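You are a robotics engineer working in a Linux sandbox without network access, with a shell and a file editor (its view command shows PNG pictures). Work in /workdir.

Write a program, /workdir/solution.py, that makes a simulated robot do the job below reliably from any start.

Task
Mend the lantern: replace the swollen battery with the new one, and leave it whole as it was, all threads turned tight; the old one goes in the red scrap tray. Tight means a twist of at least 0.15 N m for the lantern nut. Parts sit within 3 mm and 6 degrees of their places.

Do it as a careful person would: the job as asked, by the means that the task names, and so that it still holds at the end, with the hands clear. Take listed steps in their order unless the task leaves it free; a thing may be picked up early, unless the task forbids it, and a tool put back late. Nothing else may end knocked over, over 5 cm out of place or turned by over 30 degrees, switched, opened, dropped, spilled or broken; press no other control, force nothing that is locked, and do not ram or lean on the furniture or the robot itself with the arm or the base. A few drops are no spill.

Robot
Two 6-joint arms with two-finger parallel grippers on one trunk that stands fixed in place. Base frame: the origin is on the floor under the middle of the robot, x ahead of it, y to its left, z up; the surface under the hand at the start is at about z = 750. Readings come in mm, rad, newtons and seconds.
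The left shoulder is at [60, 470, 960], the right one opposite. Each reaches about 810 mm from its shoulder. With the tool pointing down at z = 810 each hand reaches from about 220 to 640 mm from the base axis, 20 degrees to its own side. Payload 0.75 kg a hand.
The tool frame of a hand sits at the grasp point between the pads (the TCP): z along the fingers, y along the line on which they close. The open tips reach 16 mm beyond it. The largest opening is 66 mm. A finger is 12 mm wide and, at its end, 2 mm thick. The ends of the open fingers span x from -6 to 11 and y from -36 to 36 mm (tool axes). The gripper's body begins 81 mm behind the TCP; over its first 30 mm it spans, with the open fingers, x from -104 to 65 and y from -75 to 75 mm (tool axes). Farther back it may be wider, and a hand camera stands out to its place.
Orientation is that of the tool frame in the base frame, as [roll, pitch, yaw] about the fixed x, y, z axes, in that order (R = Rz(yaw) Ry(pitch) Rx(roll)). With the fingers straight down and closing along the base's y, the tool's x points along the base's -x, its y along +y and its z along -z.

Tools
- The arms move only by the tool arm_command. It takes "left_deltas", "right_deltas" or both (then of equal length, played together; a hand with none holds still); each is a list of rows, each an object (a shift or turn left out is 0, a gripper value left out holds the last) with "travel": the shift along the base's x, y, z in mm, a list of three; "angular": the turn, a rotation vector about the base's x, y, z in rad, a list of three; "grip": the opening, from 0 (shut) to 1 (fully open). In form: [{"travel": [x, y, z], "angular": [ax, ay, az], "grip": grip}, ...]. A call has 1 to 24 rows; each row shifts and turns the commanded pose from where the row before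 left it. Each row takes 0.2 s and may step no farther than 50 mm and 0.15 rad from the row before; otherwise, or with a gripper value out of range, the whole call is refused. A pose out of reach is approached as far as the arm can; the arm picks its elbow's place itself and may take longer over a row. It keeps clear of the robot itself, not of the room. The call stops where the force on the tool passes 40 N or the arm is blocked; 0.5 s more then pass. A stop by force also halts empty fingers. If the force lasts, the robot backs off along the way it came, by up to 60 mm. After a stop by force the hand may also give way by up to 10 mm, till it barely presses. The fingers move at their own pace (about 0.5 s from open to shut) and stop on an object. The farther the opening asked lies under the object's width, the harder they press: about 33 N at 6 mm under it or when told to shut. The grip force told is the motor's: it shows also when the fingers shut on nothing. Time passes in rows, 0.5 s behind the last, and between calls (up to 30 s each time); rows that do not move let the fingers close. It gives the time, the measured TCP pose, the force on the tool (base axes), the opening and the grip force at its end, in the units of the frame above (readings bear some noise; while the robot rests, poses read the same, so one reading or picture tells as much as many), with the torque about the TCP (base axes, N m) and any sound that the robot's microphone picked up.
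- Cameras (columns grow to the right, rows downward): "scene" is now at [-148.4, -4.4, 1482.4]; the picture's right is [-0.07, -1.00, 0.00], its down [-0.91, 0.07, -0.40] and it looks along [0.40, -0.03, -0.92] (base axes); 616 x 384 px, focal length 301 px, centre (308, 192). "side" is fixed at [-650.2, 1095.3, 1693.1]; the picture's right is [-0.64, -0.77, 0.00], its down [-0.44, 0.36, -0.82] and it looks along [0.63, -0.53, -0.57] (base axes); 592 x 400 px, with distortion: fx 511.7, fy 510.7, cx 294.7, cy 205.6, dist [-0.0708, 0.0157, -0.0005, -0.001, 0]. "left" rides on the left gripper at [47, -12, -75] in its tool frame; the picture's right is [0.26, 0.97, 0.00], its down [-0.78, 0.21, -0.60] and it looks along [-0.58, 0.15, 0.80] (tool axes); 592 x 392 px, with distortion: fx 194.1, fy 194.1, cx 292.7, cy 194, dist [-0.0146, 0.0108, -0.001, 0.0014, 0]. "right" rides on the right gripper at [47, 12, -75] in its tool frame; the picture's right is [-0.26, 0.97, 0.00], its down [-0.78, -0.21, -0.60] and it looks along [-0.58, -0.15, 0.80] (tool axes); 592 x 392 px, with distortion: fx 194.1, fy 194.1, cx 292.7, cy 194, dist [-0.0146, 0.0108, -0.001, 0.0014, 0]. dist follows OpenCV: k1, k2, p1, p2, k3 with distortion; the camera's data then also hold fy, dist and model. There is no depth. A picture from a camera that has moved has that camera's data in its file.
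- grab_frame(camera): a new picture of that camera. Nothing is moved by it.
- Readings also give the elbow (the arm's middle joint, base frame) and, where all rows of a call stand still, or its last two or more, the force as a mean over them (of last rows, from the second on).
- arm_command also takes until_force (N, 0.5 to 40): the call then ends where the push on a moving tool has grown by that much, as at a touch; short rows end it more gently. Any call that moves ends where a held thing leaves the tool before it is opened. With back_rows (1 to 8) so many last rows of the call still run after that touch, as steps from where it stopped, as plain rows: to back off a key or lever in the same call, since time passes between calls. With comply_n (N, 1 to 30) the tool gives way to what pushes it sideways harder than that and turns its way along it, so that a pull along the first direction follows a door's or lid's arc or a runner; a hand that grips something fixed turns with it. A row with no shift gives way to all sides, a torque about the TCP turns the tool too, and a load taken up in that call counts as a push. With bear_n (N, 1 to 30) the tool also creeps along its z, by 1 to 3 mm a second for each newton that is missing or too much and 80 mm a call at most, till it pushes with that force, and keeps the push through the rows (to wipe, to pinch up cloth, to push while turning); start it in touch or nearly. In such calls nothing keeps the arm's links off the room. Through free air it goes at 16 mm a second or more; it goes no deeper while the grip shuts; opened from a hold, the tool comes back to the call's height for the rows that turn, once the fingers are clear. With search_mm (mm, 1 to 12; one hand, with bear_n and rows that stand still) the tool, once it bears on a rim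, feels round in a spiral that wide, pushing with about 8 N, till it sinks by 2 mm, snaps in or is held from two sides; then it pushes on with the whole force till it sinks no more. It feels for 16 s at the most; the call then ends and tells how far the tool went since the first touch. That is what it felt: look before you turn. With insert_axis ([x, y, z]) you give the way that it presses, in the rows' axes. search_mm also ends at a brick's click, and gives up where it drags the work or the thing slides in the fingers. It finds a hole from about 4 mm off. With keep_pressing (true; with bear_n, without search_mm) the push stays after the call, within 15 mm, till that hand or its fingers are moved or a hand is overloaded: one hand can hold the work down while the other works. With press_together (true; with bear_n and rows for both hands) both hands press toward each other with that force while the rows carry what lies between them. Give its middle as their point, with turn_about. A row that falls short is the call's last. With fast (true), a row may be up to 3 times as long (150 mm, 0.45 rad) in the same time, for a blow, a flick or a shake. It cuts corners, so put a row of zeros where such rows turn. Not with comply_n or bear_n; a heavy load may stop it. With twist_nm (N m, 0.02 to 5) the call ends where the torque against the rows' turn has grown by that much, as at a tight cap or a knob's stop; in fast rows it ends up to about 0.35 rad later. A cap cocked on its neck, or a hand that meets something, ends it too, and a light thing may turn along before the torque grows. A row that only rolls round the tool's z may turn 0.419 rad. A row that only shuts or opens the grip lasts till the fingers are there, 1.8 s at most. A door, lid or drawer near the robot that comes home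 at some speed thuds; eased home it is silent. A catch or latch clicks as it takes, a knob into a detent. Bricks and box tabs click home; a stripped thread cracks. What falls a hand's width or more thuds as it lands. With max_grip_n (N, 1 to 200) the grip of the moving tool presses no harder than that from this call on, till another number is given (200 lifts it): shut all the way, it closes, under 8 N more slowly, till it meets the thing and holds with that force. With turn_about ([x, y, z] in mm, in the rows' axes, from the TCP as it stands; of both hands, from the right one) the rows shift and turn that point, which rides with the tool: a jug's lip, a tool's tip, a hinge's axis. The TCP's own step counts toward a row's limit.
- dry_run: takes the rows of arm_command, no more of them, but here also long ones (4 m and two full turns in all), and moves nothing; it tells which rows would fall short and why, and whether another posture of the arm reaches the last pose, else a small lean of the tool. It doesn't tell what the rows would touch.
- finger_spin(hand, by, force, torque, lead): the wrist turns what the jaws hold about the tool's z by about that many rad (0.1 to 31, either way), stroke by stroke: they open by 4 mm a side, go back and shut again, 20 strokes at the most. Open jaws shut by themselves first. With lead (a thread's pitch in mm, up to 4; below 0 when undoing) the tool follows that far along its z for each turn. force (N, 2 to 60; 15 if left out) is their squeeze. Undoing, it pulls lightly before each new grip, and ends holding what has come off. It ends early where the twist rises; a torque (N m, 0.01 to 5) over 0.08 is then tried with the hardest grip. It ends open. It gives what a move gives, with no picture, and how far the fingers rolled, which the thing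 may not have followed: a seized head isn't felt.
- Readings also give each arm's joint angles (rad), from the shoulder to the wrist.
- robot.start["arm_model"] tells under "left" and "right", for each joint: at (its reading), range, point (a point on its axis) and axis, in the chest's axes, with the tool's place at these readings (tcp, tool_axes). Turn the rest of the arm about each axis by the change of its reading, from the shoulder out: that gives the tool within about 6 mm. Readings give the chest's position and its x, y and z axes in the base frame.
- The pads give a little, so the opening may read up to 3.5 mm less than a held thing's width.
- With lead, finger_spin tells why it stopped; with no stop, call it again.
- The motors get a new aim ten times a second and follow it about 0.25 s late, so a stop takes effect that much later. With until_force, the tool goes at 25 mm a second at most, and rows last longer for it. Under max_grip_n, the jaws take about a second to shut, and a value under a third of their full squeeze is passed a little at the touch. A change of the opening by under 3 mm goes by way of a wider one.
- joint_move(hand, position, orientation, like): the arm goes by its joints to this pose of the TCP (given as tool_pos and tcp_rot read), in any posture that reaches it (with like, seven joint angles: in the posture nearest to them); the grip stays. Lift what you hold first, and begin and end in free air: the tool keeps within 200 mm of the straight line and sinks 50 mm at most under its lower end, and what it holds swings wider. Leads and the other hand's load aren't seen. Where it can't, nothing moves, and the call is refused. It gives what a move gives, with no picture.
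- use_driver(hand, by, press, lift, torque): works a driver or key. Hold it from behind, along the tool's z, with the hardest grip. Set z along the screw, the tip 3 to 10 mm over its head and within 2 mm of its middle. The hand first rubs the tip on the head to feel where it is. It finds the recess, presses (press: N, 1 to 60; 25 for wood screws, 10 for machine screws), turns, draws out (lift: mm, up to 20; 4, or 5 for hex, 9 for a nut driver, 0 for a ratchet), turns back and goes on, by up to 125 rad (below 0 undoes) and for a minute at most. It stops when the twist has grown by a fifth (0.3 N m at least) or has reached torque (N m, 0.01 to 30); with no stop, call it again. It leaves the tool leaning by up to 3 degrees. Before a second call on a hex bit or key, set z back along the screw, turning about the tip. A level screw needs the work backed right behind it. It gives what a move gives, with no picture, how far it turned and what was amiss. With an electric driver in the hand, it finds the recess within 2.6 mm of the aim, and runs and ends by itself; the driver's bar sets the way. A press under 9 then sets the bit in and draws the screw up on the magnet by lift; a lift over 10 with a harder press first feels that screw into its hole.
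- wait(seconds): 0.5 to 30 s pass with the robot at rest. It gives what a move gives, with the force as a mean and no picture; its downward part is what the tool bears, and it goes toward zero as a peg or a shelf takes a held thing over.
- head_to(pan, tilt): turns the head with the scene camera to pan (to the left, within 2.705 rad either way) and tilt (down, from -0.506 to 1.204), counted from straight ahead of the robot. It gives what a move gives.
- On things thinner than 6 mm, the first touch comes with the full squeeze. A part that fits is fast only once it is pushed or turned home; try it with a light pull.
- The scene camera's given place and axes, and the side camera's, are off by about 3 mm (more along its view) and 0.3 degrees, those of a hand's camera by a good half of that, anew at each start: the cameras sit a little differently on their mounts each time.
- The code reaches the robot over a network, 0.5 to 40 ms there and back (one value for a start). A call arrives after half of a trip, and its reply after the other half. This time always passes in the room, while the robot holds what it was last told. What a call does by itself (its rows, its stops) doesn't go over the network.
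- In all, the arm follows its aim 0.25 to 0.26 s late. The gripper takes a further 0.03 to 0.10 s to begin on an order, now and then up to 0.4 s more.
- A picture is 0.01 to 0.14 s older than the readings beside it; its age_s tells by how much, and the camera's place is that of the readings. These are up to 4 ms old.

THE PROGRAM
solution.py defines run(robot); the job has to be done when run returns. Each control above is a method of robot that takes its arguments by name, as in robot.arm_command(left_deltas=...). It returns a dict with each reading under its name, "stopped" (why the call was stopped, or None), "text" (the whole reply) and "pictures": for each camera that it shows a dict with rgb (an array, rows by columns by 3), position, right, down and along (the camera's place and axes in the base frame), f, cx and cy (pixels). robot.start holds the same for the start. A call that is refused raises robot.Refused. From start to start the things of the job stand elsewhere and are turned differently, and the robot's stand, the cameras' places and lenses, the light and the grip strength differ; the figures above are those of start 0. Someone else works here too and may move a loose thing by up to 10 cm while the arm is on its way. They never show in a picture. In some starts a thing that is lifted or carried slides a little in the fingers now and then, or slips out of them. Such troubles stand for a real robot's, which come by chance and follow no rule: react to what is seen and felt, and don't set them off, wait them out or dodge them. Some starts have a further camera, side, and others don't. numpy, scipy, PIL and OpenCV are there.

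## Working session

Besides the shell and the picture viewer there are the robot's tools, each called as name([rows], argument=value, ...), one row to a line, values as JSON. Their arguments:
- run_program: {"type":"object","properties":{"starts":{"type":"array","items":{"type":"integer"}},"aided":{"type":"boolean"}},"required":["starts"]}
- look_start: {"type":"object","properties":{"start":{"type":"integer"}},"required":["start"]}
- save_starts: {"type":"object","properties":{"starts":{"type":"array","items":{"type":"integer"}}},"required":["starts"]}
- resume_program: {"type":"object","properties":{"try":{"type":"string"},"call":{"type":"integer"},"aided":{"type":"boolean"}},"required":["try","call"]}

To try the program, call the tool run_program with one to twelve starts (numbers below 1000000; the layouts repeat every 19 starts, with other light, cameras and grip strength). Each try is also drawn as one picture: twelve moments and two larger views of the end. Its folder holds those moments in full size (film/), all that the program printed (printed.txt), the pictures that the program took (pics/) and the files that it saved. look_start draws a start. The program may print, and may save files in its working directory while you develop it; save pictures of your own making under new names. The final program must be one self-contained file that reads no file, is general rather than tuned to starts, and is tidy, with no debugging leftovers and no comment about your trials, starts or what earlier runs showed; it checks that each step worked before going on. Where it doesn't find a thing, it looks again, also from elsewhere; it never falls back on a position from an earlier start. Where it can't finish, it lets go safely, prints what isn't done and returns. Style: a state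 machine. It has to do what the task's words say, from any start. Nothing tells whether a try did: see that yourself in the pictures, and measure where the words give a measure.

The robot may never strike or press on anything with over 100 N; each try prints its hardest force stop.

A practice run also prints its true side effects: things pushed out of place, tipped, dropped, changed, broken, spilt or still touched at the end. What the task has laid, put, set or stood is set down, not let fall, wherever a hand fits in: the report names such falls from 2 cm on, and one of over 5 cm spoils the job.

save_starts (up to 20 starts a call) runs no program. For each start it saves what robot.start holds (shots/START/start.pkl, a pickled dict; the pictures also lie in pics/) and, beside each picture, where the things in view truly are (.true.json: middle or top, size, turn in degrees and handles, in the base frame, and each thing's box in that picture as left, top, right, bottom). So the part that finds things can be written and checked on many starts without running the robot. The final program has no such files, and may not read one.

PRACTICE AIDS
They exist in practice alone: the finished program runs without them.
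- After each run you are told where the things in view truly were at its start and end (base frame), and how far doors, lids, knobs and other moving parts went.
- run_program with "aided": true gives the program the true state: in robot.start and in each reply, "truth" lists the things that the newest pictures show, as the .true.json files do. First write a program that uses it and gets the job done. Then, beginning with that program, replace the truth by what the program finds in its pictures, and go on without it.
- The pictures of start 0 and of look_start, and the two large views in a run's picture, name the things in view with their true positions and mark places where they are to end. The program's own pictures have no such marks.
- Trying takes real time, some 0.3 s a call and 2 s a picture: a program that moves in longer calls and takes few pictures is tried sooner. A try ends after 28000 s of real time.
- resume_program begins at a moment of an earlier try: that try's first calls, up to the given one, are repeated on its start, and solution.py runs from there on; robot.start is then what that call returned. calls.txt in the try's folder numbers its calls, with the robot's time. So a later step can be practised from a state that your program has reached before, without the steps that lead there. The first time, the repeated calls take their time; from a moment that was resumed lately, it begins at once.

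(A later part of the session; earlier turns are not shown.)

```bash
cd /workdir; cat src/f_plan.py src/g_hands.py
```

```text
# ---------------------------------------------------------------------------------------- planning

# A place for a thing: its pose on what it will rest on (None: the work place), and how far above
# that pose the thing is free of it.
Place = namedtuple('Place', 'local parent rise')
Move = namedtuple('Move', 'arm hold place')


def first(option):
    return option[0]


def pose_of(place):
    return place.parent.pose() @ place.local if place.parent else place.local


def hold_of(thing, yaw, lean=0.0):
    """The tool's pose in the frame of a thing that it holds. A lying one is taken near its middle."""
    axes = turn(Z * yaw) @ DOWN @ turn(Y * lean)
    return pose(Z * 37 - 15 * axes[:, 2] if thing.lies() else Z * thing.shape.grip.height, axes)


def shortfall(value, least, wish):
    """A cost that is 0 from `wish` up, grows to 1 at `least` and is infinite under that."""
    return np.inf if value < least else max(0, (wish - value) / (wish - least)) ** 2


class Planner:
    """Chooses arms, grips, free spots and clear ways."""

    def __init__(self, world, arms):
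        self.world, self.arms = world, arms
        self.leaflet = 220.0    # its distance from the board's middle
        self.slack = 0.0    # by how much the usual margins may be cut

    def obstacles(self, *ignored):
        """Points on all things, and on a wall for the leaflet that stands at the board's left end."""
        board = self.world.board.pose()
        wall = np.mgrid[0:1, -120:121:15, 0:271:15].reshape(3, -1).T + X * self.leaflet * np.sign(board[1, 0])
        return np.concatenate([apply(board, wall)] + [thing.points() for thing in self.world.things
                                                      if thing.known and thing not in ignored])

    def judge(self, thing, parent, slack=0, ignored=None):
        """A function for the cost of taking or leaving the thing at a place on this parent, infinite if none."""
        snug, slack = 1 - slack, slack + self.slack
        near = [other for other in parent.family() if other is not thing] if parent else []
        around, beneath = self.obstacles(thing, ignored, *near), [other.points() for other in near]
        gripper = gripper_solids(thing.shape.grip.opening)

        def effort(arm, hold, place):
            T = pose_of(place) @ hold
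            cost = (3 * shortfall(REACH - np.linalg.norm(arm.wrist(raised(T, place.rise))), -slack, 30)
                    + 3 * shortfall(np.linalg.norm(arm.wrist(T)[:2]), 200, 280)
                    + 3 * shortfall(ROLL - abs(arm.heading(T)[1]) + min(0, -0.9 - T[2, 2]), -slack / 50, ROLL)
                    + shortfall(-T[2, 2], 0.5, 0.6)
                    + sum(2 * shortfall(0.9 - abs(arm.bend(raised(T, lift)) - 1.25), 0, 0.2) for lift in (0, 120)))
            if cost < np.inf and beneath:
                cost += 3 * shortfall(room(gripper, T, np.concatenate(beneath)), snug, 9)
            for lift in (0, 40, 80):
                if cost < np.inf:
                    P = arm.in_reach(raised(T, lift))
                    cost += 4 * shortfall(min(room(gripper, P, around),
                                              room(thing.shape.solids, P @ inverse(hold), around) + 3), 4 - slack, 25)
            return cost
        return effort

    def holds(self, thing, places, ignored=None):
        """The ways to hold a thing at one of these places, as (cost, arm, hold), each arm's best first."""
        effort, options = self.judge(thing, places[0].parent, ignored=ignored), []
        grip = thing.shape.grip
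        leans = (-0.8, 0.8) if thing.lies() else (0,) if thing is self.world.nut else (0, -0.2, -0.4, 0.2, 0.4)
        for arm in self.arms:
            found = []
            for lean in leans:
                for rank, yaw in enumerate(grip.yaws):
                    hold = hold_of(thing, yaw, lean)
                    cost = max(3 * (grip.lean - lean), 10 * (lean - grip.lean)) + rank // 2 * bool(thing.shape.period)
                    found.append((cost + min(effort(arm, hold, place) for place in places), arm, hold))
            options += sorted((option for option in found if option[0] < np.inf), key=first)[:16]
        return options

    def move(self, thing, holds, places, afterwards, slack):
        """The best way to take a thing by one of these holds to one of these (cost, place) pairs, or None.

        `afterwards(place)` is what a place will cost later on.
        """
        effort = self.judge(thing, places[0][1].parent, slack)
        options = [(taking + leaving + arm.parked, Move(arm, hold, place))
                   for taking, arm, hold in holds for leaving, place in places]
        best, least, tried, later = None, np.inf, 0, {}
        for cost, move in sorted(options, key=first):
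            if cost >= least or tried > 400:
                break
            if afterwards and id(move.place) not in later:
                later[id(move.place)] = afterwards(move.place)
            cost += later.get(id(move.place), 0)
            if cost < least:
                cost += effort(*move)
                tried += cost < np.inf
            if cost < least:
                best, least = move, cost
        return best

    def onward_cost(self, thing, places):
        """A function for the cost of taking the thing on from a spot to one of these places."""
        holds, effort = self.holds(thing, places), self.judge(thing, None)
        return lambda spot: min((cost + effort(arm, hold, spot) for cost, arm, hold in holds), default=np.inf)

    def hindrance(self, thing, other):
        """A function for how much harder it gets to take the other thing, with this one on a spot."""
        holds = sorted(self.holds(other, [Place(other.pose(), None, 20)], thing), key=first)[:4]
        gripper = gripper_solids(other.shape.grip.opening)

        def extra(spot):
            points = apply(spot.local, thing.skin)
            return min([15] + [cost - holds[0][0] + 4 * shortfall(room(gripper, other.pose() @ hold, points), 4, 25)
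                               for cost, _, hold in holds])
        return extra if holds and not other.parent else None

    def spots(self, thing, later=()):
        """Free places on the board, as (cost, place) pairs, that leave room for the things set aside later."""
        world, board = self.world, self.world.board.pose()
        taken = [apply(inverse(board), other.points())[:, :2] for other in world.things[1:]
                 if other.known and other is not thing and not other.parent]
        grid = np.mgrid[-190:191:10, -90:91:10].reshape(2, -1).T
        places = apply(board, np.column_stack([grid, 0 * grid[:, 0]]))
        far = np.array([np.linalg.norm(places[:, :2] - arm.tool.shoulder[:2], axis=1) for arm in self.arms])
        for item in (*later, thing):
            is_battery, tree, options = item in (world.old, world.new), cKDTree(np.concatenate(taken)), []
            foot = item.skin[ConvexHull(item.skin[:, :2]).vertices]
            foot = np.concatenate([foot + share * (np.roll(foot, 1, 0) - foot) for share in (0, 0.33, 0.67)])
            reach = np.clip(((far.max(0) if is_battery else far[0]) - 510) / 50, 0, None) ** 2
            for yaw in np.arange(8) * np.pi / 4 if item.shape.period else [0]:
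                outline = grid[:, None] + apply(upright((0, 0, 0), yaw), foot)[:, :2]
                gap = np.minimum(tree.query(outline)[0].min(1), tree.query(grid)[0] - 10)
                rim = ([210, 105] - np.abs(outline)).min((1, 2))
                cost = (8 * np.clip(1 - gap / (70 if item is world.nut else 40), 0, None) ** 2 + reach
                        + 3 * np.clip(1 - rim / 25, 0, None) ** 2 + np.minimum(gap, 100) / 100)
                cost += 4 * np.clip(1 - np.linalg.norm(places[:, :2] - world.base.pose()[:2, 3], axis=1) / 150, 0, None)
                options += [(cost[k], k, yaw, outline[k]) for k in np.flatnonzero((gap > 7) & (rim > 9))]
            options.sort(key=first)
            taken += [option[3] for option in options[:1]]
        return [(cost, Place(upright(places[k], yaw_of(board) + yaw + extra), None, 20))
                for cost, k, yaw, _ in options[:50 if not thing.shape.period else 500]
                for extra in ([0] if thing.shape.period else np.arange(8) * np.pi / 4)]

    def route(self, arm, goal, gap):
        """The two corners of the lowest clear way to the goal: up, across and down."""
        start, load = arm.pose(), arm.load
        points, gripper = self.obstacles(load), gripper_solids(gap)
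        lowest = max(start[2, 3], goal[2, 3], FLOOR + (0 if load or apart(start, goal) < 30 else 190))
        for height in np.arange(lowest, max(lowest + 1, 1110), 12):
            corners = [arm.in_reach(raised(T, height - T[2, 3])) for T in (start, goal)]
            way = arm.path(*corners, 12)
            if (all(room(gripper, T, points) > 10 for T in way)
                    and (not load or all(room(load.shape.solids, T @ load.local(), points) > 16 for T in way))):
                break
        return corners

    def sweep(self, arm, position, gap):
        """The widest range of yaws through which the tool can roll here, or None."""
        bearing = arm.heading(pose(position, DOWN))[0]
        yaws = bearing + np.linspace(-2.65, 2.65, 54)
        points, gripper = self.obstacles(*self.world.base.family(), self.world.nut), gripper_solids(gap)
        rooms = np.array([room(gripper, pose(position, turn(Z * yaw) @ DOWN), points) for yaw in yaws])
        for margin in (15, 5, -5, -15):
            ends = np.flatnonzero(np.diff(np.r_[0, rooms > margin, 0])).reshape(-1, 2)
            begin, end = max(ends, key=np.ptp, default=(0, 0))
            if end - begin > 20:
                return yaws[begin], yaws[end - 1]
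        return None


# ---------------------------------------------------------------------------------------- handling

PARKS = dict(left=(300.0, 430.0, 1100.0), right=(300.0, -430.0, 1100.0))
GAZES = ((0.1, 0.95), (0.4, 0.85), (-0.3, 1.05))    # the head's pan and tilt
OVERVIEWS = (('left', 60, 0), ('right', -90, 0), ('left', 110, -1.2), ('right', -150, 1.2), ('left', 0, 1.5),
             ('right', -60, -1.5))    # a hand, its place left of the board's middle and its yaw
NEAR = 40.0    # how far above a grip the hand takes its last look
NUDGES = [upright((x, y, 0), yaw) for x, y, yaw in (    # offsets for one try after another at a snug fit
    (0, 0, 0), (0, 0, 0), (1, 0, 0.02), (-1, 0, -0.02), (0, 1, -0.02), (0, -1, 0.02),
    (1.5, 1.5, 0), (-1.5, -1.5, 0), (1.5, -1.5, 0.04), (-1.5, 1.5, -0.04))]


class Hands:
    """Looking, going, taking and putting down, each with its own check."""

    def __init__(self, robot):
        self.robot, self.world = robot, World()
        self.head = Camera(self.world, np.eye(4), [0.005] * 3 + [3, 3, 4])
        self.arms = self.left, self.right = [Arm(robot, self.world, side) for side in PARKS]
        self.planner = Planner(self.world, self.arms)
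        self.seats = {}    # each part's place in the lantern
        self.view = None    # the last picture and its camera

    # Looking

    def study(self, picture, camera, wanted):
        """Updates all that the picture shows and searches it for the wanted things. Returns what was seen."""
        world, seen, self.view = self.world, [], (picture, camera)
        for thing in world.things:
            if not thing.parent and (thing.known or thing in wanted) and (camera.oriented or thing is world.board):
                if world.locate(picture, camera, thing, thing in wanted):
                    seen += thing.family()
                    camera.oriented = True
        return seen

    def look(self, arm, *wanted):
        if arm.load and not arm.clamps(arm.load):
            raise Setback(f'the {arm.load.name} has left the fingers')
        picture, world, held = arm.picture(), self.world, []
        if arm.views <= 3 and arm.gap > FULL_GAP - 2:
            world.fit(picture, arm.camera, lambda: [(arm.tool, Feature(finger_edges(arm.gap), 'light', -1))])
        for hull in finger_hulls(arm.gap):
            picture.cover(apply(inverse(arm.camera.local()), hull))
        if arm.load:
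            arm.load.loosen(arm.load.shape.grip.play / 3)
            held = [arm.load] * world.locate(picture, arm.camera, arm.load)
            for solid in arm.load.shape.solids:
                picture.cover(apply(inverse(arm.camera.pose()) @ arm.load.pose(), solid.skin()))
        return held + self.study(picture, arm.camera, wanted)

    def gaze(self, pan, tilt, *wanted):
        """Looks with the head, with both arms out of its way."""
        for arm in (self.right, self.left):
            self.park(arm)
        self.robot.head_to(pan=pan, tilt=tilt)
        picture = Picture(self.robot.grab_frame(camera='scene')['pictures']['scene'])
        self.head.anchor = picture.given
        return self.study(picture, self.head, wanted)

    def hover(self, arm, goal, *wanted):
        """Looks from a pose above all things."""
        self.cross(arm, arm.in_reach(goal), FULL_GAP)
        arm.line(arm.in_reach(goal))
        return self.look(arm, *wanted)

    def overview(self, side, left, yaw, *wanted):
        goal = pose(self.world.board.pose()[:3, 3] + (-50, left, 270), turn(Z * yaw) @ DOWN)
        return self.hover(getattr(self, side), goal, *wanted)

    def orient(self, arm):
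        """Shows the board to a hand's camera that has not seen it yet."""
        for view in OVERVIEWS:
            if view[0] == arm.side and not arm.camera.oriented:
                self.overview(*view)
        if not arm.camera.oriented:
            raise Setback(f'the {arm.side} camera does not find the board')

    def find(self, *things):
        """Looks with the head, then with the hands from several sides, until all these things are seen."""
        missing = list(things)
        for pan, tilt in GAZES:
            if missing:
                seen = self.gaze(pan, tilt, *missing)
                missing = [thing for thing in missing if thing not in seen]
        for view in OVERVIEWS:
            if missing and self.world.board.known and not getattr(self, view[0]).load:
                seen = self.overview(*view, *missing)
                missing = [thing for thing in missing if thing not in seen]
        if missing:
            raise Setback('not found: ' + ', '.join(thing.name for thing in missing))

    def peer(self, thing, places, spread):
        """Looks down on the lantern and returns the one of these places in it that shows the thing, or None."""
        def score(place):
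            world.restore(saved)
            thing.put(place.local, spread, place.parent)
            return world.fit(*self.view, lambda: world.outline(*self.view, [thing]))[0]

        world = self.world
        goal = pose(world.base.pose()[:3, 3] + (-25, 0, 190), DOWN)
        self.hover(min((arm for arm in self.arms if not arm.load),
                       key=lambda arm: np.linalg.norm(arm.wrist(goal)) + 100 * arm.parked), goal)
        saved = world.save()
        best = max(places, key=score)
        if score(best) < 0.5:
            world.restore(saved)
            return None
        thing.doubtful = False
        return best

    # Going

    def park(self, arm):
        if not arm.parked:
            here, goal = arm.pose(), pose(PARKS[arm.side], DOWN)
            arm.line(raised(here, max(0, goal[2, 3] - here[2, 3])))
            arm.line(goal, 40)
            arm.rest_at(PARKS[arm.side])

    def cross(self, arm, goal, gap=None):
        """Goes up and across until it is over the goal, with the other arm out of the way."""
        self.park(self.left if arm is self.right else self.right)
        up, over = self.planner.route(arm, goal, gap or arm.gap)
        if up[2, 3] > arm.pose()[2, 3] + 3:
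            arm.line(raised(arm.pose(), up[2, 3] - arm.pose()[2, 3]), 20, free=False)
        arm.line(over, gap=gap)

    def follow(self, arm, goal, needed=None):
        """Looks again and returns the goal, unless a needed thing is gone or the goal has changed too much."""
        before = goal()
        if needed not in self.look(arm) + [None]:
            (needed.parent or needed).doubtful = True
            raise Setback(f'the {needed.name} is not where it was')
        if apart(before, goal()) > 18 or angle_between(before, goal()) > 0.35:
            raise Setback('the goal has moved')
        return goal()

    def travel(self, arm, goal, gap=None):
        """Crosses over to the goal and comes down to it, unless something in view is no longer in its place."""
        self.cross(arm, goal(), gap)
        if not arm.is_at(goal(), 8, 15):
            aim = self.follow(arm, goal)
            for thing in self.world.things[1:]:
                if thing.doubtful:
                    raise Setback(f'the {thing.name} has moved')
            arm.line(aim)

    def align(self, arm, goal, needed, level):
        """Looks and corrects until the tool is this near to the goal."""
        for _ in range(4):
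            aim = self.follow(arm, goal, needed)
            was_near = arm.is_at(arm.in_reach(aim), 4 * level, 6)
            arm.settle(aim, level)
            if was_near:
                return

    def lower(self, arm, goal, start, end, give=4):
        """Goes down in stages, to the end or until it lags by `give`. Returns its height over the goal."""
        for lift in np.linspace(start, end, int(abs(start - end) / 6) + 2)[1:]:
            arm.line(raised(goal, lift), 4, free=False)
            height = arm.pose()[2, 3] - goal[2, 3]
            if height > lift + give:
                break
        return height

    # Taking and putting down

    def holder(self, thing):
        return next((arm for arm in self.arms if arm.load is thing), None)

    def place_of(self, thing):
        return Place(thing.local(), thing.parent, self.seats[thing].rise if thing.parent is self.world.base else 20)

    def reach_round(self, arm, thing, hold):
        """Brings the open fingers round a thing."""
        def goal(lift=0.0):
            return raised(thing.pose() @ hold, lift)

        self.orient(arm)
        self.travel(arm, lambda: goal(NEAR), thing.shape.grip.opening)
        self.align(arm, lambda: goal(NEAR), thing, 1.5)
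        arm.line(goal(22), 10)
        if self.lower(arm, goal(), 22, 0, 8) > 8:
            thing.doubtful = True
            raise Setback(f'the fingers were held up over the {thing.name}')
        self.align(arm, goal, thing, 1.0)

    def close_on(self, arm, thing):
        arm.grip(0)
        if not arm.clamps(thing):
            thing.doubtful = True
            raise Setback(f'the fingers closed to {arm.gap} mm on the {thing.name}')
        if thing.parent:
            thing.parent.loosen(SLIDING / 3)

    def take(self, arm, thing, hold):
        """Grips a thing and lifts it clear. If it slides in the fingers, it is put back."""
        self.reach_round(arm, thing, hold)
        self.close_on(arm, thing)
        place = self.place_of(thing)
        thing.hand_over(arm.tool, thing.shape.grip.play)
        arm.load, gripped = thing, thing.local()
        arm.line(raised(arm.pose(), place.rise), 8, free=False)
        if place.parent:
            place.parent.loosen(SLIDING / 2)
        if thing not in self.look(arm):
            raise Setback(f'the {thing.name} is not well in hand')
        if (arm.pose() @ gripped - thing.pose())[2, 3] > 6:
            self.put_down(arm, place)
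            raise Setback(f'the {thing.name} slid in the fingers')

    def seat(self, arm, place, depth=10):
        """Lowers the load to its place, and tries anew where it is held up. Tells whether it got there."""
        def goal(lift, nudge=np.eye(4)):
            return raised(pose_of(place) @ nudge, lift) @ inverse(thing.local())

        def height():
            return (thing.pose() - pose_of(place))[2, 3]

        thing, level = arm.load, 0.6 if place.parent is self.world.base else 2.5
        if apart(thing.pose(), pose_of(place)) > 4:
            self.travel(arm, lambda: goal(place.rise))
        for nudge in NUDGES:
            if height() > place.rise - 7:
                lift = place.rise
                self.align(arm, lambda: goal(lift, nudge), place.parent, level)
            else:    # part of the way in, where each further sideways move would drag the lantern along
                lift = height()
                arm.line(goal(lift, nudge), free=False)
            if self.planner.judge(thing, place.parent, slack=6)(arm, inverse(thing.local()), place) == np.inf:
                raise Setback(f'the place for the {thing.name} is no longer free')
            self.lower(arm, goal(0, nudge), lift, -depth)
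            if place.parent:
                place.parent.loosen(SLIDING / 3)
            self.look(arm)
            if height() < 2:
                return True
            arm.line(raised(arm.pose(), 6), 4, free=False)
        return False

    def let_go(self, arm, place):
        thing, here = arm.load, arm.load.pose()
        arm.send(arm.bear())
        arm.grip(thing.shape.grip.opening)
        arm.load = None
        if place.parent is self.world.base:
            thing.put(place.local, SEATED * 3, place.parent)
        else:
            there = pose_of(place)
            here = pose((*here[:2, 3], there[2, 3]), turn(Z * yaw_of(here @ inverse(there))) @ there[:3, :3])
            thing.put(inverse(place.parent.pose()) @ here if place.parent else here, SLIDING / 2, place.parent)

    def put_down(self, arm, place):
        """Leaves the load at its place, if it goes there. Tells whether it did."""
        thing = arm.load
        if not self.seat(arm, place):
            return False
        self.let_go(arm, place)
        arm.line(raised(arm.pose(), NEAR), 10, free=False)
        if thing not in self.look(arm):
            (thing.parent or thing).doubtful = True
            raise Setback(f'the {thing.name} is not where it was put')
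        return True

    def carry(self, thing, places, afterwards=None):
        """Takes a thing to one of the places that `places()` offers. Tells whether it got there."""
        def plan(holds, slack):
            options = places()
            return options and self.planner.move(thing, holds, options, afterwards, slack)

        arm = self.holder(thing)
        if not arm:
            move = plan(self.planner.holds(thing, [self.place_of(thing)]), 0)
            if not move:
                return False
            arm = move.arm
            self.take(arm, thing, move.hold)
        move = plan([(0, arm, inverse(thing.local()))], 3)
        return bool(move) and self.put_down(arm, move.place)

    def set_aside(self, thing, later=(), afterwards=None):
        """Stands a thing on a free spot of the board, leaving room for the later ones if it can."""
        afterwards = afterwards or self.planner.hindrance(thing, self.world.new)
        if not any(self.carry(thing, lambda: self.planner.spots(thing, spared), afterwards) for spared in (later, ())):
            raise Setback(f'no arm can bring the {thing.name} to a free spot')

    def make_room(self, thing):
        """Moves a part away that keeps the fingers from a thing."""
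        world, here = self.world, [self.place_of(thing)]
        if not self.holder(thing) and not self.planner.holds(thing, here):
            for other in (world.nut, world.globe, world.deck, world.new):
                if other is not thing and not other.parent and self.planner.holds(thing, here, other):
                    return self.set_aside(other, afterwards=self.planner.hindrance(other, thing))

    def deliver(self, thing, places):
        """Takes a thing to one of these places, by way of a spot on the board where one grip can't do it."""
        self.make_room(thing)
        for _ in range(3):
            if self.carry(thing, lambda: places):
                return
            self.set_aside(thing, afterwards=self.planner.onward_cost(thing, [place for _, place in places[:16]]))
        raise Setback(f'no arm can bring the {thing.name} to its place')
```

```bash
cd /workdir; cat src/h_job.py; cat dev/hooks.py
```

```text
# ----------------------------------------------------------------------------------------- the job

PITCH = 1.0
THREAD = 6.3    # the turns that the tight nut is on the rod by
TWIST = 0.2    # N m over the wrist's idle reading, to be safely above the 0.15 that count as tight
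NUT_SEAT = 142.0    # the height of the tight nut's foot on the base
OVER_CAP = 22.0    # the TCP's least height over that, so that the fingertips don't rub on the globe's cap
SWING_GAP = 56.0    # the fingers' gap while they swing back round the nut
TUMBLES = [upright((0, 0, z), yaw) for z, yaw in ((0, 0), (8, 0), (4, 0.3), (4, -0.3))]    # a part back on its seat
TRIES = 8    # for each state


class Job(Hands):
    """The state machine. Each state checks its own result and returns the next one."""

    def __init__(self, robot):
        super().__init__(robot)
        world = self.world
        for thing, height in ((world.deck, RIM), (world.globe, 74.0), (world.nut, NUT_SEAT)):
            self.seats[thing] = Place(upright(Z * height), world.base, ROD_TIP + 7 - height)
            thing.put(upright(Z * height), SEATED, world.base)
        self.state, self.tries = self.survey, Counter()
        self.thread = THREAD    # the turns that the nut is on the rod by
        self.idle_twists = [0.0]    # the wrist's readings while the nut ran on freely
        self.creep = np.zeros(3)    # how far the turning has dragged the lantern

    def run(self):
        shaken = False
        while self.state:
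            name = self.state.__name__
            if self.tries[name] == TRIES:
                return self.give_up()
            self.planner.slack = min(self.tries[name], 4)
            self.tries[name] += 1
            try:
                if shaken:
                    self.recover()
                self.state, shaken = self.state(), False
            except (Setback, self.robot.Refused) as setback:
                print(f'{name}: {setback}')
                shaken = True
        print('The lantern is mended.')

    # States

    def survey(self):
        world = self.world
        self.find(world.board, world.tray, world.base)
        self.gaze(*GAZES[1])
        self.planner.leaflet = world.find_leaflet(*self.view)
        if world.new not in self.overview(*OVERVIEWS[0], world.base, world.new):
            self.find(world.new)
        return self.unscrew_nut

    def unscrew_nut(self):
        world = self.world
        if world.nut.parent is world.base:
            arm, low, high = self.wrench()
            while not arm.load:
                if self.thread < -4:
                    raise Setback('the nut does not come off')
                self.grip_nut(arm, low)
                self.turn_nut(arm, high - low, 10)
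                if self.thread < 1.3:
                    self.pull_nut(arm)
        self.take_off(world.nut, world.old, world.deck, world.globe)
        return self.remove_globe

    def remove_globe(self):
        self.take_off(self.world.globe, self.world.old, self.world.deck)
        return self.remove_deck

    def remove_deck(self):
        self.take_off(self.world.deck, self.world.old)
        return self.fit_new_battery if self.world.old.known else self.find_old_battery

    def find_old_battery(self):
        """Notes how the old battery stands in the base, which is how the new one has to stand."""
        world = self.world
        seat = self.peer(world.old, [Place(upright((x, 0, 5), yaw), world.base, LIP + 3)
                                     for x in (-27, 27) for yaw in (0, np.pi)], 3 * SEATED)
        if not seat:
            raise Setback('the old battery is not to be seen')
        self.seats[world.old] = self.seats[world.new] = seat
        return self.scrap_old_battery

    def scrap_old_battery(self):
        world = self.world
        if world.old.parent is not world.tray:
            self.deliver(world.old, [(np.hypot(x, y) / 20, Place(upright((x, y, 4), yaw), world.tray, 40))
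                                     for x in (0, -18, 18) for y in (0, -18, 18) for yaw in ALL_ROUND])
        return self.inspect if world.new.parent is world.base else self.fit_new_battery

    def fit_new_battery(self):
        self.put_on(self.world.new)
        return self.fit_deck

    def fit_deck(self):
        self.put_on(self.world.deck)
        return self.fit_globe

    def fit_globe(self):
        self.put_on(self.world.globe)
        return self.start_nut

    def start_nut(self):
        """Sets the nut on the rod's tip and gives it a first turn. A light pull tells whether it has caught."""
        arm, low, high = self.wrench()
        for nudge in NUDGES[:6]:
            if self.world.nut.parent is self.world.base:
                self.grip_nut(arm, high)
            else:
                self.fetch_nut(arm)
                self.perch_nut(arm, high, nudge)
            self.idle_twists = [self.turn_nut(arm, low - high, 4)]
            self.pull_nut(arm)
            if not arm.load:
                return self.screw_nut
        self.set_aside(self.world.nut)
        raise Setback('the nut does not catch the thread')

    def screw_nut(self):
        """Runs the nut down in long strokes until it is about to bear."""
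        if self.world.nut.parent is not self.world.base:
            return self.start_nut
        arm, low, high = self.wrench()
        while self.thread < THREAD - 1.8:
            self.grip_nut(arm, high)
            twist = self.turn_nut(arm, low - high, 10)
            if twist > np.median(self.idle_twists) + 0.15:
                break
            self.idle_twists.append(twist)
        return self.tighten_nut

    def tighten_nut(self):
        """Turns on until the twist shows in one grip after another. If the nut jams early, all is fitted anew."""
        if self.world.nut.parent is not self.world.base:
            return self.start_nut
        arm, low, high = self.wrench()
        firm_grips = 0
        while firm_grips < (2 if self.thread > THREAD else 3):
            if self.thread > THREAD + 3:
                return self.start_nut
            self.grip_nut(arm, high)
            twist = self.inch_nut(arm, high - low, firm_grips > 0)
            firm_grips = firm_grips + 1 if twist >= TWIST else 0
        print(f'The nut is on by {self.thread:.1f} turns and tight with {twist:.2f} N m.')
        return self.inspect if self.thread > THREAD - 1.5 else self.unscrew_nut

    def inspect(self):
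        """Takes the hands away and makes sure that the lantern stands and the old battery lies in the tray."""
        world = self.world
        self.withdraw()
        self.find(world.base)
        self.find(world.tray)
        if world.old.parent is not world.tray:
            return self.scrap_old_battery
        if not world.fills_tray(*self.view):
            world.old.doubtful = True
            raise Setback('the scrap tray looks empty')
        return None

    # Parts

    def take_off(self, thing, *later):
        if thing.parent:
            self.set_aside(thing, later)

    def put_on(self, thing):
        """Brings a part to its seat. A round one may sit at another yaw if it must."""
        seat = self.seats[thing]
        self.deliver(thing, [(5 * bool(yaw), seat._replace(local=seat.local @ upright((0, 0, 0), yaw)))
                             for yaw in ([0] if thing.shape.period else ALL_ROUND)])

    # The nut

    def wrench(self):
        """The arm that can turn the nut, and the yaws between which it can."""
        top = pose(self.world.base.pose()[:3, 3] + Z * (ROD_TIP + NUT.grip.height + 3), DOWN)
        arm = min(self.arms, key=lambda arm: np.linalg.norm(arm.wrist(top)))
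        sweep = self.planner.sweep(arm, top[:3, 3] - Z * 10, SWING_GAP)
        if np.linalg.norm(arm.wrist(top)) > REACH + 3 or not sweep:
            raise Setback('no arm can turn the nut')
        return arm, *sweep

    def fetch_nut(self, arm):
        """Gets the loose nut into this hand. The other one brings it within reach if need be."""
        def holds():
            return [hold for _, by, hold in self.planner.holds(nut, [self.place_of(nut)]) if by is arm]

        def reach(spot):
            return shortfall(REACH - np.linalg.norm(arm.wrist(spot.local @ hold_of(nut, 0))), 10, 50)

        nut = self.world.nut
        if arm.load is not nut:
            if self.holder(nut) or not holds():
                self.set_aside(nut, afterwards=reach)
            if not holds():
                raise Setback('the nut is out of reach')
            self.take(arm, nut, holds()[0])

    def perch_nut(self, arm, yaw, nudge):
        """Rests the held nut on the middle of the rod's tip, with the tool at this yaw."""
        nut, base = self.world.nut, self.world.base
        yaw = yaw_of(pose(axes=turn(Z * yaw) @ DOWN) @ nut.local()) - yaw_of(base.pose())
        place = Place(upright(nudge[:3, 3] + Z * (ROD_TIP - 0.7), yaw), base, 8)
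        for _ in range(4):
            if not self.seat(arm, place, 4):
                raise Setback('the nut does not come down on the rod')
            if apart(nut.pose(), pose_of(place)) < 1.2:
                break
            arm.line(raised(arm.pose(), place.rise), 4, free=False)
        else:
            self.seat(arm, place, 4)
        arm.load, self.thread = None, 0.0
        nut.put(upright(Z * (ROD_TIP - 0.7), yaw), SEATED * 2, base)

    def grip_nut(self, arm, yaw):
        """Takes a fresh grip on the nut, with the tool at this yaw."""
        def goal():
            height = max(NUT.grip.height, NUT_SEAT + OVER_CAP - nut.local()[2, 3])
            return pose(nut.pose()[:3, 3] + Z * height, turn(Z * yaw) @ DOWN)

        nut, base = self.world.nut, self.world.base
        if arm.clamps(nut) and apart(arm.pose(), goal()) < 20:
            stand = base.pose()
            arm.send(arm.bear())
            arm.grip(SWING_GAP)
            arm.line(raised(arm.pose(), 3), free=False)
            arm.send(arm.roll(yaw - sum(arm.heading(arm.pose()))) + [STILL] * 3)
            self.align(arm, goal, nut, 1.0)
            self.creep += (base.pose() - stand)[:3, 3]
        else:
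            self.reach_round(arm, nut, inverse(nut.pose()) @ goal())
        self.close_on(arm, nut)

    def turn_nut(self, arm, angle, force):
        """Turns the gripped nut and returns the twist. Pressing on it keeps the lantern from turning along."""
        nut, before = self.world.nut, arm.tool.angles[5]
        press = [] if arm.pressing else arm.bear(force, np.clip(-self.creep / 4, -4, 4)) + [STILL]
        arm.send(press + arm.roll(angle, 0.41 if abs(angle) > 1 else 0.15) + [STILL] * 3)
        turns = np.copysign(arm.tool.angles[5] - before, angle) / (2 * np.pi)
        self.thread -= turns
        nut.put(raised(nut.local(), PITCH * turns), SEATED * [1, 1, 0, 1, 1, 2], nut.parent)
        self.world.base.loosen(SLIDING / 3 * abs(turns))
        if arm.stopped or not arm.clamps(nut):
            raise Setback(f'the turn failed: {arm.stopped or "the nut has left the fingers"}')
        return arm.twist

    def inch_nut(self, arm, angle, is_bearing):
        """Turns the gripped nut on in short steps, until it is tight or by this angle. Returns the twist."""
        twists = np.zeros(2)
        while angle > 0.2 and twists.mean() < TWIST:
            step = min(angle, 0.25 if is_bearing or twists.max() > 0.08 else 0.6)
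            twists = np.array([twists[1], self.turn_nut(arm, -step, 14) - np.median(self.idle_twists)])
            angle -= step
        return twists.mean()

    def pull_nut(self, arm):
        """Lifts the gripped nut a little. It is in hand if it is seen to leave the rod; else it is set down again."""
        nut, base = self.world.nut, self.world.base
        arm.send(arm.bear())
        start, seat, stand = arm.pose(), nut.local(), base.pose()
        arm.line(raised(start, 14), 4, free=False)
        if not arm.clamps(nut):
            raise Setback('the nut has left the fingers')
        risen = arm.pose()[2, 3] - start[2, 3]
        nut.put(inverse(start) @ stand @ seat, NUT.grip.play / 2, arm.tool)
        arm.load = nut
        base.put(raised(stand, risen / 2), [0.02, 0.02, 0.03, 1.5, 1.5, 5])
        seen = self.look(arm)
        is_off = nut in seen and base in seen and (nut.pose() - base.pose() @ seat)[2, 3] > 0.6 * risen
        base.put(stand, SLIDING / 2)
        if not is_off:
            arm.load = None
            nut.put(seat, SEATED * 2, base)
            self.lower(arm, start, risen, -2)

    # Setbacks

    def is_over_seat(self, thing):
        return thing in self.seats and apart(thing.pose(), pose_of(self.seats[thing])) < 25

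    def withdraw(self):
        """Finds out what the hands still hold. Empty ones open and go straight up."""
        for arm in self.arms:
            if arm.load and not arm.clamps(arm.load):
                thing, arm.load = arm.load, None
                thing.lose()
                if self.is_over_seat(thing):
                    thing.put(self.seats[thing].local, ASKEW, self.world.base)
            if not arm.parked and not arm.load:
                arm.send(arm.bear())
                arm.grip(max(arm.gap, arm.opening))
                arm.line(raised(arm.pose(), max(0, FLOOR + 200 - arm.pose()[2, 3])), 15, free=False)

    def recover(self):
        """Frees the hands, takes a fresh look at everything and searches for what has gone astray."""
        things = self.world.things
        self.withdraw()
        self.gaze(*GAZES[0])
        self.find(*[thing for thing in things if thing.doubtful and not thing.shape.grip])
        for thing in things:
            if thing.doubtful and thing.shape.grip and not self.holder(thing):
                self.retrieve(thing)

    def retrieve(self, thing):
        """Finds a part again: in the lantern or the tray if it was last there, else standing free."""
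        world = self.world
        if self.is_over_seat(thing):
            seat = self.place_of(thing) if thing.parent else self.seats[thing]
            if self.peer(thing, [seat._replace(local=seat.local @ nudge) for nudge in TUMBLES], ASKEW):
                return
        if thing is world.old:
            self.find(world.tray)
            if world.fills_tray(*self.view):
                thing.put(upright(Z * 4), 3 * SLIDING, world.tray)
                thing.doubtful = False
                return
        thing.lose()
        self.find(thing)
        world.locate(*self.view, thing)

    def give_up(self):
        """Sets down what is held, on a free spot or else right where it is, and takes the hands away."""
        print(f'Not done: {self.state.__name__.replace("_", " ")}, and all that follows it.')
        for thing in self.world.things:
            thing.doubtful = False
        for arm in self.arms:
            with suppress(Setback, self.robot.Refused):
                if arm.load and arm.clamps(arm.load):
                    self.set_aside(arm.load)
            with suppress(Setback, self.robot.Refused):
                if arm.load and arm.clamps(arm.load):
                    height = arm.load.pose()[2, 3] - TABLE
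                    self.lower(arm, raised(arm.pose(), -height), height, -10)
            arm.load = None
        with suppress(Setback, self.robot.Refused):
            self.withdraw()
            for arm in self.arms:
                self.park(arm)


def run(robot):
    Job(robot).run()
"""development hooks: logging, overlays, checkpoints"""
import pickle,os,sys,time,traceback,io
import numpy as np, cv2
from lib import overlay
np.set_printoptions(linewidth=200,suppress=True,precision=1)
class Proxy:
    def __init__(s,robot,n=0,log=None): s._r=robot; s.n=n; s.start=robot.start; s.Refused=robot.Refused; s.truth={}; s.t=0; s.rgb=None; s.last=None; s.f=log; s.limit=9999
    def __getattr__(s,k):
        f=getattr(s._r,k)
        def call(**kw):
            s.n+=1; r=f(**kw); s.t=r.get('time',s.t)
            if k=='grab_frame':
                s.truth={t['name']:t for t in r.get('truth',[])}; s.rgb=r['pictures'][kw['camera']]['rgb']; s.pic=r['pictures'][kw['camera']]
            else:
                s.last=r
                for side in ('left','right'):
                    rows=kw.get(side+'_deltas')
                    if rows:
                        tr=sum(np.array(x.get('travel',[0,0,0]),float) for x in rows); an=sum(np.array(x.get('angular',[0,0,0]),float) for x in rows)
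                        with open('raw.txt','a') as o: print(f"#{s.n} {side[0]} n{len(rows)} d{tr} a{(an*1000).round()} -> {r[side+'_tool_pos']} j{(np.array(r[side+'_joint angles'])[[0,1,3,4,5,6]]*1000).round().astype(int)} g{r[side+'_finger_gap']} F{r[side+'_force']} T{r[side+'_wrist_torque'][2]}",'SHORT '+r['text'][:200] if 'short' in r['text'] or 'reach' in r['text'] else '',file=o)
            if s.n>=s.limit: raise SystemExit
            if r.get('stopped') or r.get('sound'): print(f'   #{s.n} {k} STOP/SOUND',r.get('stopped'),r.get('sound'),file=s.f,flush=True)
            return r
        return call
def install(J,robot,resume=None,first=None,verbose=True,images=True,limit=9999,drops=None,chance=0,moves=None,slipped=None):
    shapes={n:getattr(J,n) for n in 'BOARD TRAY BASE DECK GLOBE NUT NEW OLD'.split()}
    log=open('log.txt','w'); px=Proxy(robot,log=log); px.limit=limit
    def say(*a): print(f'#{px.n} t{px.t:.0f}',*a,file=log,flush=True)
    class P(pickle.Pickler):
        def persistent_id(s,o):
            if o is px: return 'robot'
            for n,v in shapes.items():
                if o is v: return n
    class U(pickle.Unpickler):
        def persistent_load(s,i): return px if i=='robot' else shapes[i]
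        def find_class(s,m,n): return getattr(J,n) if hasattr(J,n) and m in('job','solution','__main__',J.__name__) else super().find_class(m,n)
    def desc(T): return f"{T[:3,3]} y{np.degrees(J.yaw_of(T)):.1f} t{np.degrees(np.arccos(min(1,abs(T[2,2])))):.1f}"
    def tell(job,things):
        out=[]
        for t in things:
            tr=px.truth.get({'repair board':'blue repair board','scrap tray':'red scrap tray'}.get(t.name,t.name)); T=t.pose()
            if not tr or 'centre' not in tr: out.append(t.name.split()[-1][:5]+'?'); continue
            h=dict(base=74.5,deck=39,globe=34,nut=8,battery=32,board=-1.5,tray=15)[t.name.split()[-1]]
            per=t.shape.period; d=np.degrees(J.wrap((J.yaw_of(T)-np.radians(tr['yaw']))*2*np.pi/per)*per/2/np.pi) if per else 0
            out.append(f"{t.name.split()[-1][:5] if 'batt' not in t.name else t.name[:3]}{J.apply(T,[0,0,h])-tr['centre']}{d:.0f}"+(f" tilt{tr['tilt']}/{np.degrees(np.arccos(min(1,T[2,2]))):.0f}" if tr['tilt'] or T[2,2]<.9995 else ''))
        return ' '.join(out)
    def wrap_(cls,name,after):
        f=getattr(cls,name)
        def g(s,*a,**k):
            t0=time.process_time(); r=f(s,*a,**k); after(s,r,time.process_time()-t0,*a,**k); return r
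        g.__name__=name; setattr(cls,name,g)
    def uncovered(job,arm):
        p=J.Picture(px.pic)
        for h in J.finger_hulls(arm.gap) if arm else (): p.cover(J.apply(J.inverse(arm.camera.local()),h))
        return p
    def seen(job,r,dt,*a,**k):
        arm=a[0] if isinstance(a[0],J.Arm) else None
        say('  look',arm.side[0]+' '+desc(arm.pose()@J.pose(axes=J.DOWN))+f' g{arm.gap}' if arm else 'head',f'{dt:.1f}s |',tell(job,r))
        with open('views.pkl','ab') as o: pickle.dump(dict(n=px.n,cam=job.view[1].pose(),pic={k:v for k,v in px.pic.items() if k!='rgb'},jpg=cv2.imencode('.png',np.asarray(px.rgb))[1],things={t.name:t.pose() for t in job.world.things if t.known},truth=px.truth,tool=arm and arm.pose(),gap=arm and arm.gap),o)
        if images:
            os.makedirs('ov',exist_ok=True); cv2.imwrite(f'ov/{px.n:04d}.jpg',overlay(J,job.world,uncovered(job,arm),job.view[1],px.rgb,2,f'{px.n}')[...,::-1],[1,88])
    wrap_(J.Hands,'look',seen); wrap_(J.Hands,'gaze',seen)
    def lined(arm,r,dt,goal,*a,**k):
        T=arm.pose()
        if verbose: say('    line',arm.side[0],goal[:3,3],'err',T[:3,3]-goal[:3,3],(J.turn_of(T@J.inverse(goal))*1000).round(),'F',px.last[arm.side+'_force'])
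    wrap_(J.Arm,'line',lined)
    wrap_(J.Arm,'grip',lambda arm,r,dt,g: say('    grip',g,'->',arm.gap))
    wrap_(J.Planner,'move',lambda s,r,dt,th,*a,**k: say('  plan',th.name,r and (r.arm.side,f'lean {np.arcsin(r.hold[2,0]):.2f}',desc(J.pose_of(r.place))),f'{dt:.1f}s'))
    wrap_(J.Hands,'lower',lambda s,r,dt,arm,g,a,b,*c: say(f'  lower {a:.1f}..{b:.1f} -> {r:.1f}'))
    wrap_(J.Job,'turn_nut',lambda s,r,dt,arm,*a,**k: say('  turn',np.round(a,2).tolist(),f'thread {s.thread:.2f} nutz {(J.inverse(s.world.base.pose())@s.world.nut.pose())[2,3]:.1f} yaw {np.degrees(J.yaw_of(s.world.base.pose())):.1f} gap {arm.gap} tq',r))
    wrap_(J.Job,'pull_nut',lambda s,r,dt,arm: say('  pull: in hand',bool(arm.load)))
    wrap_(J.World,'find_leaflet',lambda s,r,dt,*a: say('  leaflet',r))
    f1=J.World.locate
    def loc(w,p,c,t,search=False):
        d=t.doubtful; r=f1(w,p,c,t,search)
        if t.doubtful and not d: say('  DOUBT',t.name)
        return r
    J.World.locate=loc
    wrap_(J.Hands,'seat',lambda s,r,dt,arm,pl,*a: say('  seated' if r else '  NOT SEATED',arm.load.name,(arm.load.pose()-J.pose_of(pl))[:3,3],f'{np.degrees(J.yaw_of(arm.load.pose()@J.inverse(J.pose_of(pl)))):.1f}'))
    def truly(t):
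        tr=px.truth.get(t.name); return tr and (tr.get('centre'),'yaw',tr.get('yaw'),'tilt',tr.get('tilt'))
    wrap_(J.Job,'retrieve',lambda s,r,dt,t: say('RETRIEVED',t.name,t.parent and t.parent.name,J.apply(t.pose(),[0,0,32 if 'batt' in t.name else 0]),'axis',(t.pose()[:3,2]*100).round(),'truly',truly(t)))
    wrap_(J.Hands,'peer',lambda s,r,dt,t,*a: say('  peer',t.name,r and (t.local()[:3,3],round(J.yaw_of(t.local()),2)),'truly',truly(t)))
    wrap_(J.World,'fills_tray',lambda s,r,dt,*a: say('  tray filled',r))
    f0=J.Job.recover
    def rec(s):
        say('RECOVER')
        try: f0(s)
        except Exception as e: say('SETBACK recover',repr(e)); raise
    J.Job.recover=rec
    import inspect,re
    src=inspect.getsource(J.Job) if J.__name__=='job' else None
    states=re.findall(r'def (\w+)\(self\)',src[src.index('# States'):src.index('# Parts')]) if src else []
    for name in set(states):
        def mk(name,f):
            def g(s):
                say('STATE',name); v=s.view; s.view=None; st=s.state; s.state=None
                with open(f'ck_{px.n:04d}_{name}.pkl','wb') as o: P(o).dump((px.n,name,s))
                s.view=v; s.state=st
                for th,dx,dy,dyaw in px.moves.pop(name,[]):
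                    th=getattr(s.world,th); th.anchor=J.nudged(th.anchor,np.array([0,0,dyaw,dx,dy,0.])); say('PRACTICE MOVE',th.name)
                try: return f(s)
                except Exception as e: say('SETBACK',name,repr(e)); raise
            g.__name__=name; return g
        if callable(getattr(J.Job,name,None)): setattr(J.Job,name,mk(name,getattr(J.Job,name)))
    # practice troubles: drops={'new':[(lift,kick),..]} lets a thing go during its next lifts; moves={'state':[(thing,dx,dy,dyaw)]} shifts the belief
    rng=np.random.default_rng(int(abs(robot.start['right_force'][0]*1000+robot.start['right_tool_pos'][0]*10))); drops={k:list(v) for k,v in (drops or {}).items()}; armed={}; count=[0]
    send0=J.Arm.send
    def send(arm,rows):
        t=arm.load
        if not t: armed.pop(arm.side,None); return send0(arm,rows)
        key=[k for k in 'nut globe deck new old'.split() if getattr(t.world,k) is t][0]
        if arm.side not in armed:
            plan=drops[key].pop(0) if drops.get(key) else (rng.uniform(20,110),rng.uniform(0,12)) if rng.random()<chance and count[0]<3 else None
            armed[arm.side]=plan and (arm.reading[2,3]+plan[0],plan[1],plan[0])
        plan=armed[arm.side]
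        if plan:
            z=arm.reading[2,3]+np.cumsum([r.get('travel',[0,0,0])[2] for r in rows]); far=np.cumsum([np.hypot(*r.get('travel',[0,0,0])[:2]) for r in rows])
            k=np.flatnonzero((z>plan[0]+12)|(far>70))
            if len(k):
                k=k[0]; armed[arm.side]=None; count[0]+=1; a=rng.uniform(0,7); over=t.world.base.known and J.apart(t.pose(),t.world.base.pose())<40 and far[k]<70
                kick=np.array([np.cos(a),np.sin(a),0])*plan[1]*(not over)
                rest=rows[k+1:]; rows=[dict(r) for r in rows[:k+1]]; rows[k]['travel']=(rows[k].get('travel',0*kick)+kick).tolist(); rows[k]['grip']=min(1,(arm.gap+7)/66)
                for r in rest[::-1]: arm.command=J.pose(arm.command[:3,3]-r.get('travel',[0,0,0]),J.turn(-np.array(r.get('angular',[0,0,0]),float))@arm.command[:3,:3])
                arm.command=J.shifted(arm.command,kick)
                send0(arm,rows+[J.STILL,J.STILL]); send0(arm,[dict(grip=0)])
                say('PRACTICE DROP',key,f'lift {arm.reading[2,3]-plan[0]+plan[2]:.0f} far {far[k]:.0f}'); raise J.Setback('practice drop')
        return send0(arm,rows)
    if drops or chance: J.Arm.send=send
    px.moves=moves or {}
    px.say=say; px.desc=desc
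    if resume:
        px.n,name,job=U(open(resume,'rb')).load(); job.state=getattr(job,first or name); job.tries.clear()
        if slipped:
            side,key,px.n=slipped; arm=getattr(job,side); t=getattr(job.world,key)
            for a in job.arms: a.take(robot.start); a.command=a.reading; a.parked=a is not arm
            t.put(J.inverse(J.hold_of(t,0)),J.GRIPPED,arm.tool); arm.load=t; arm.opening=t.shape.grip.opening
            job.recover()
        return job
    return J.Job(px)
```

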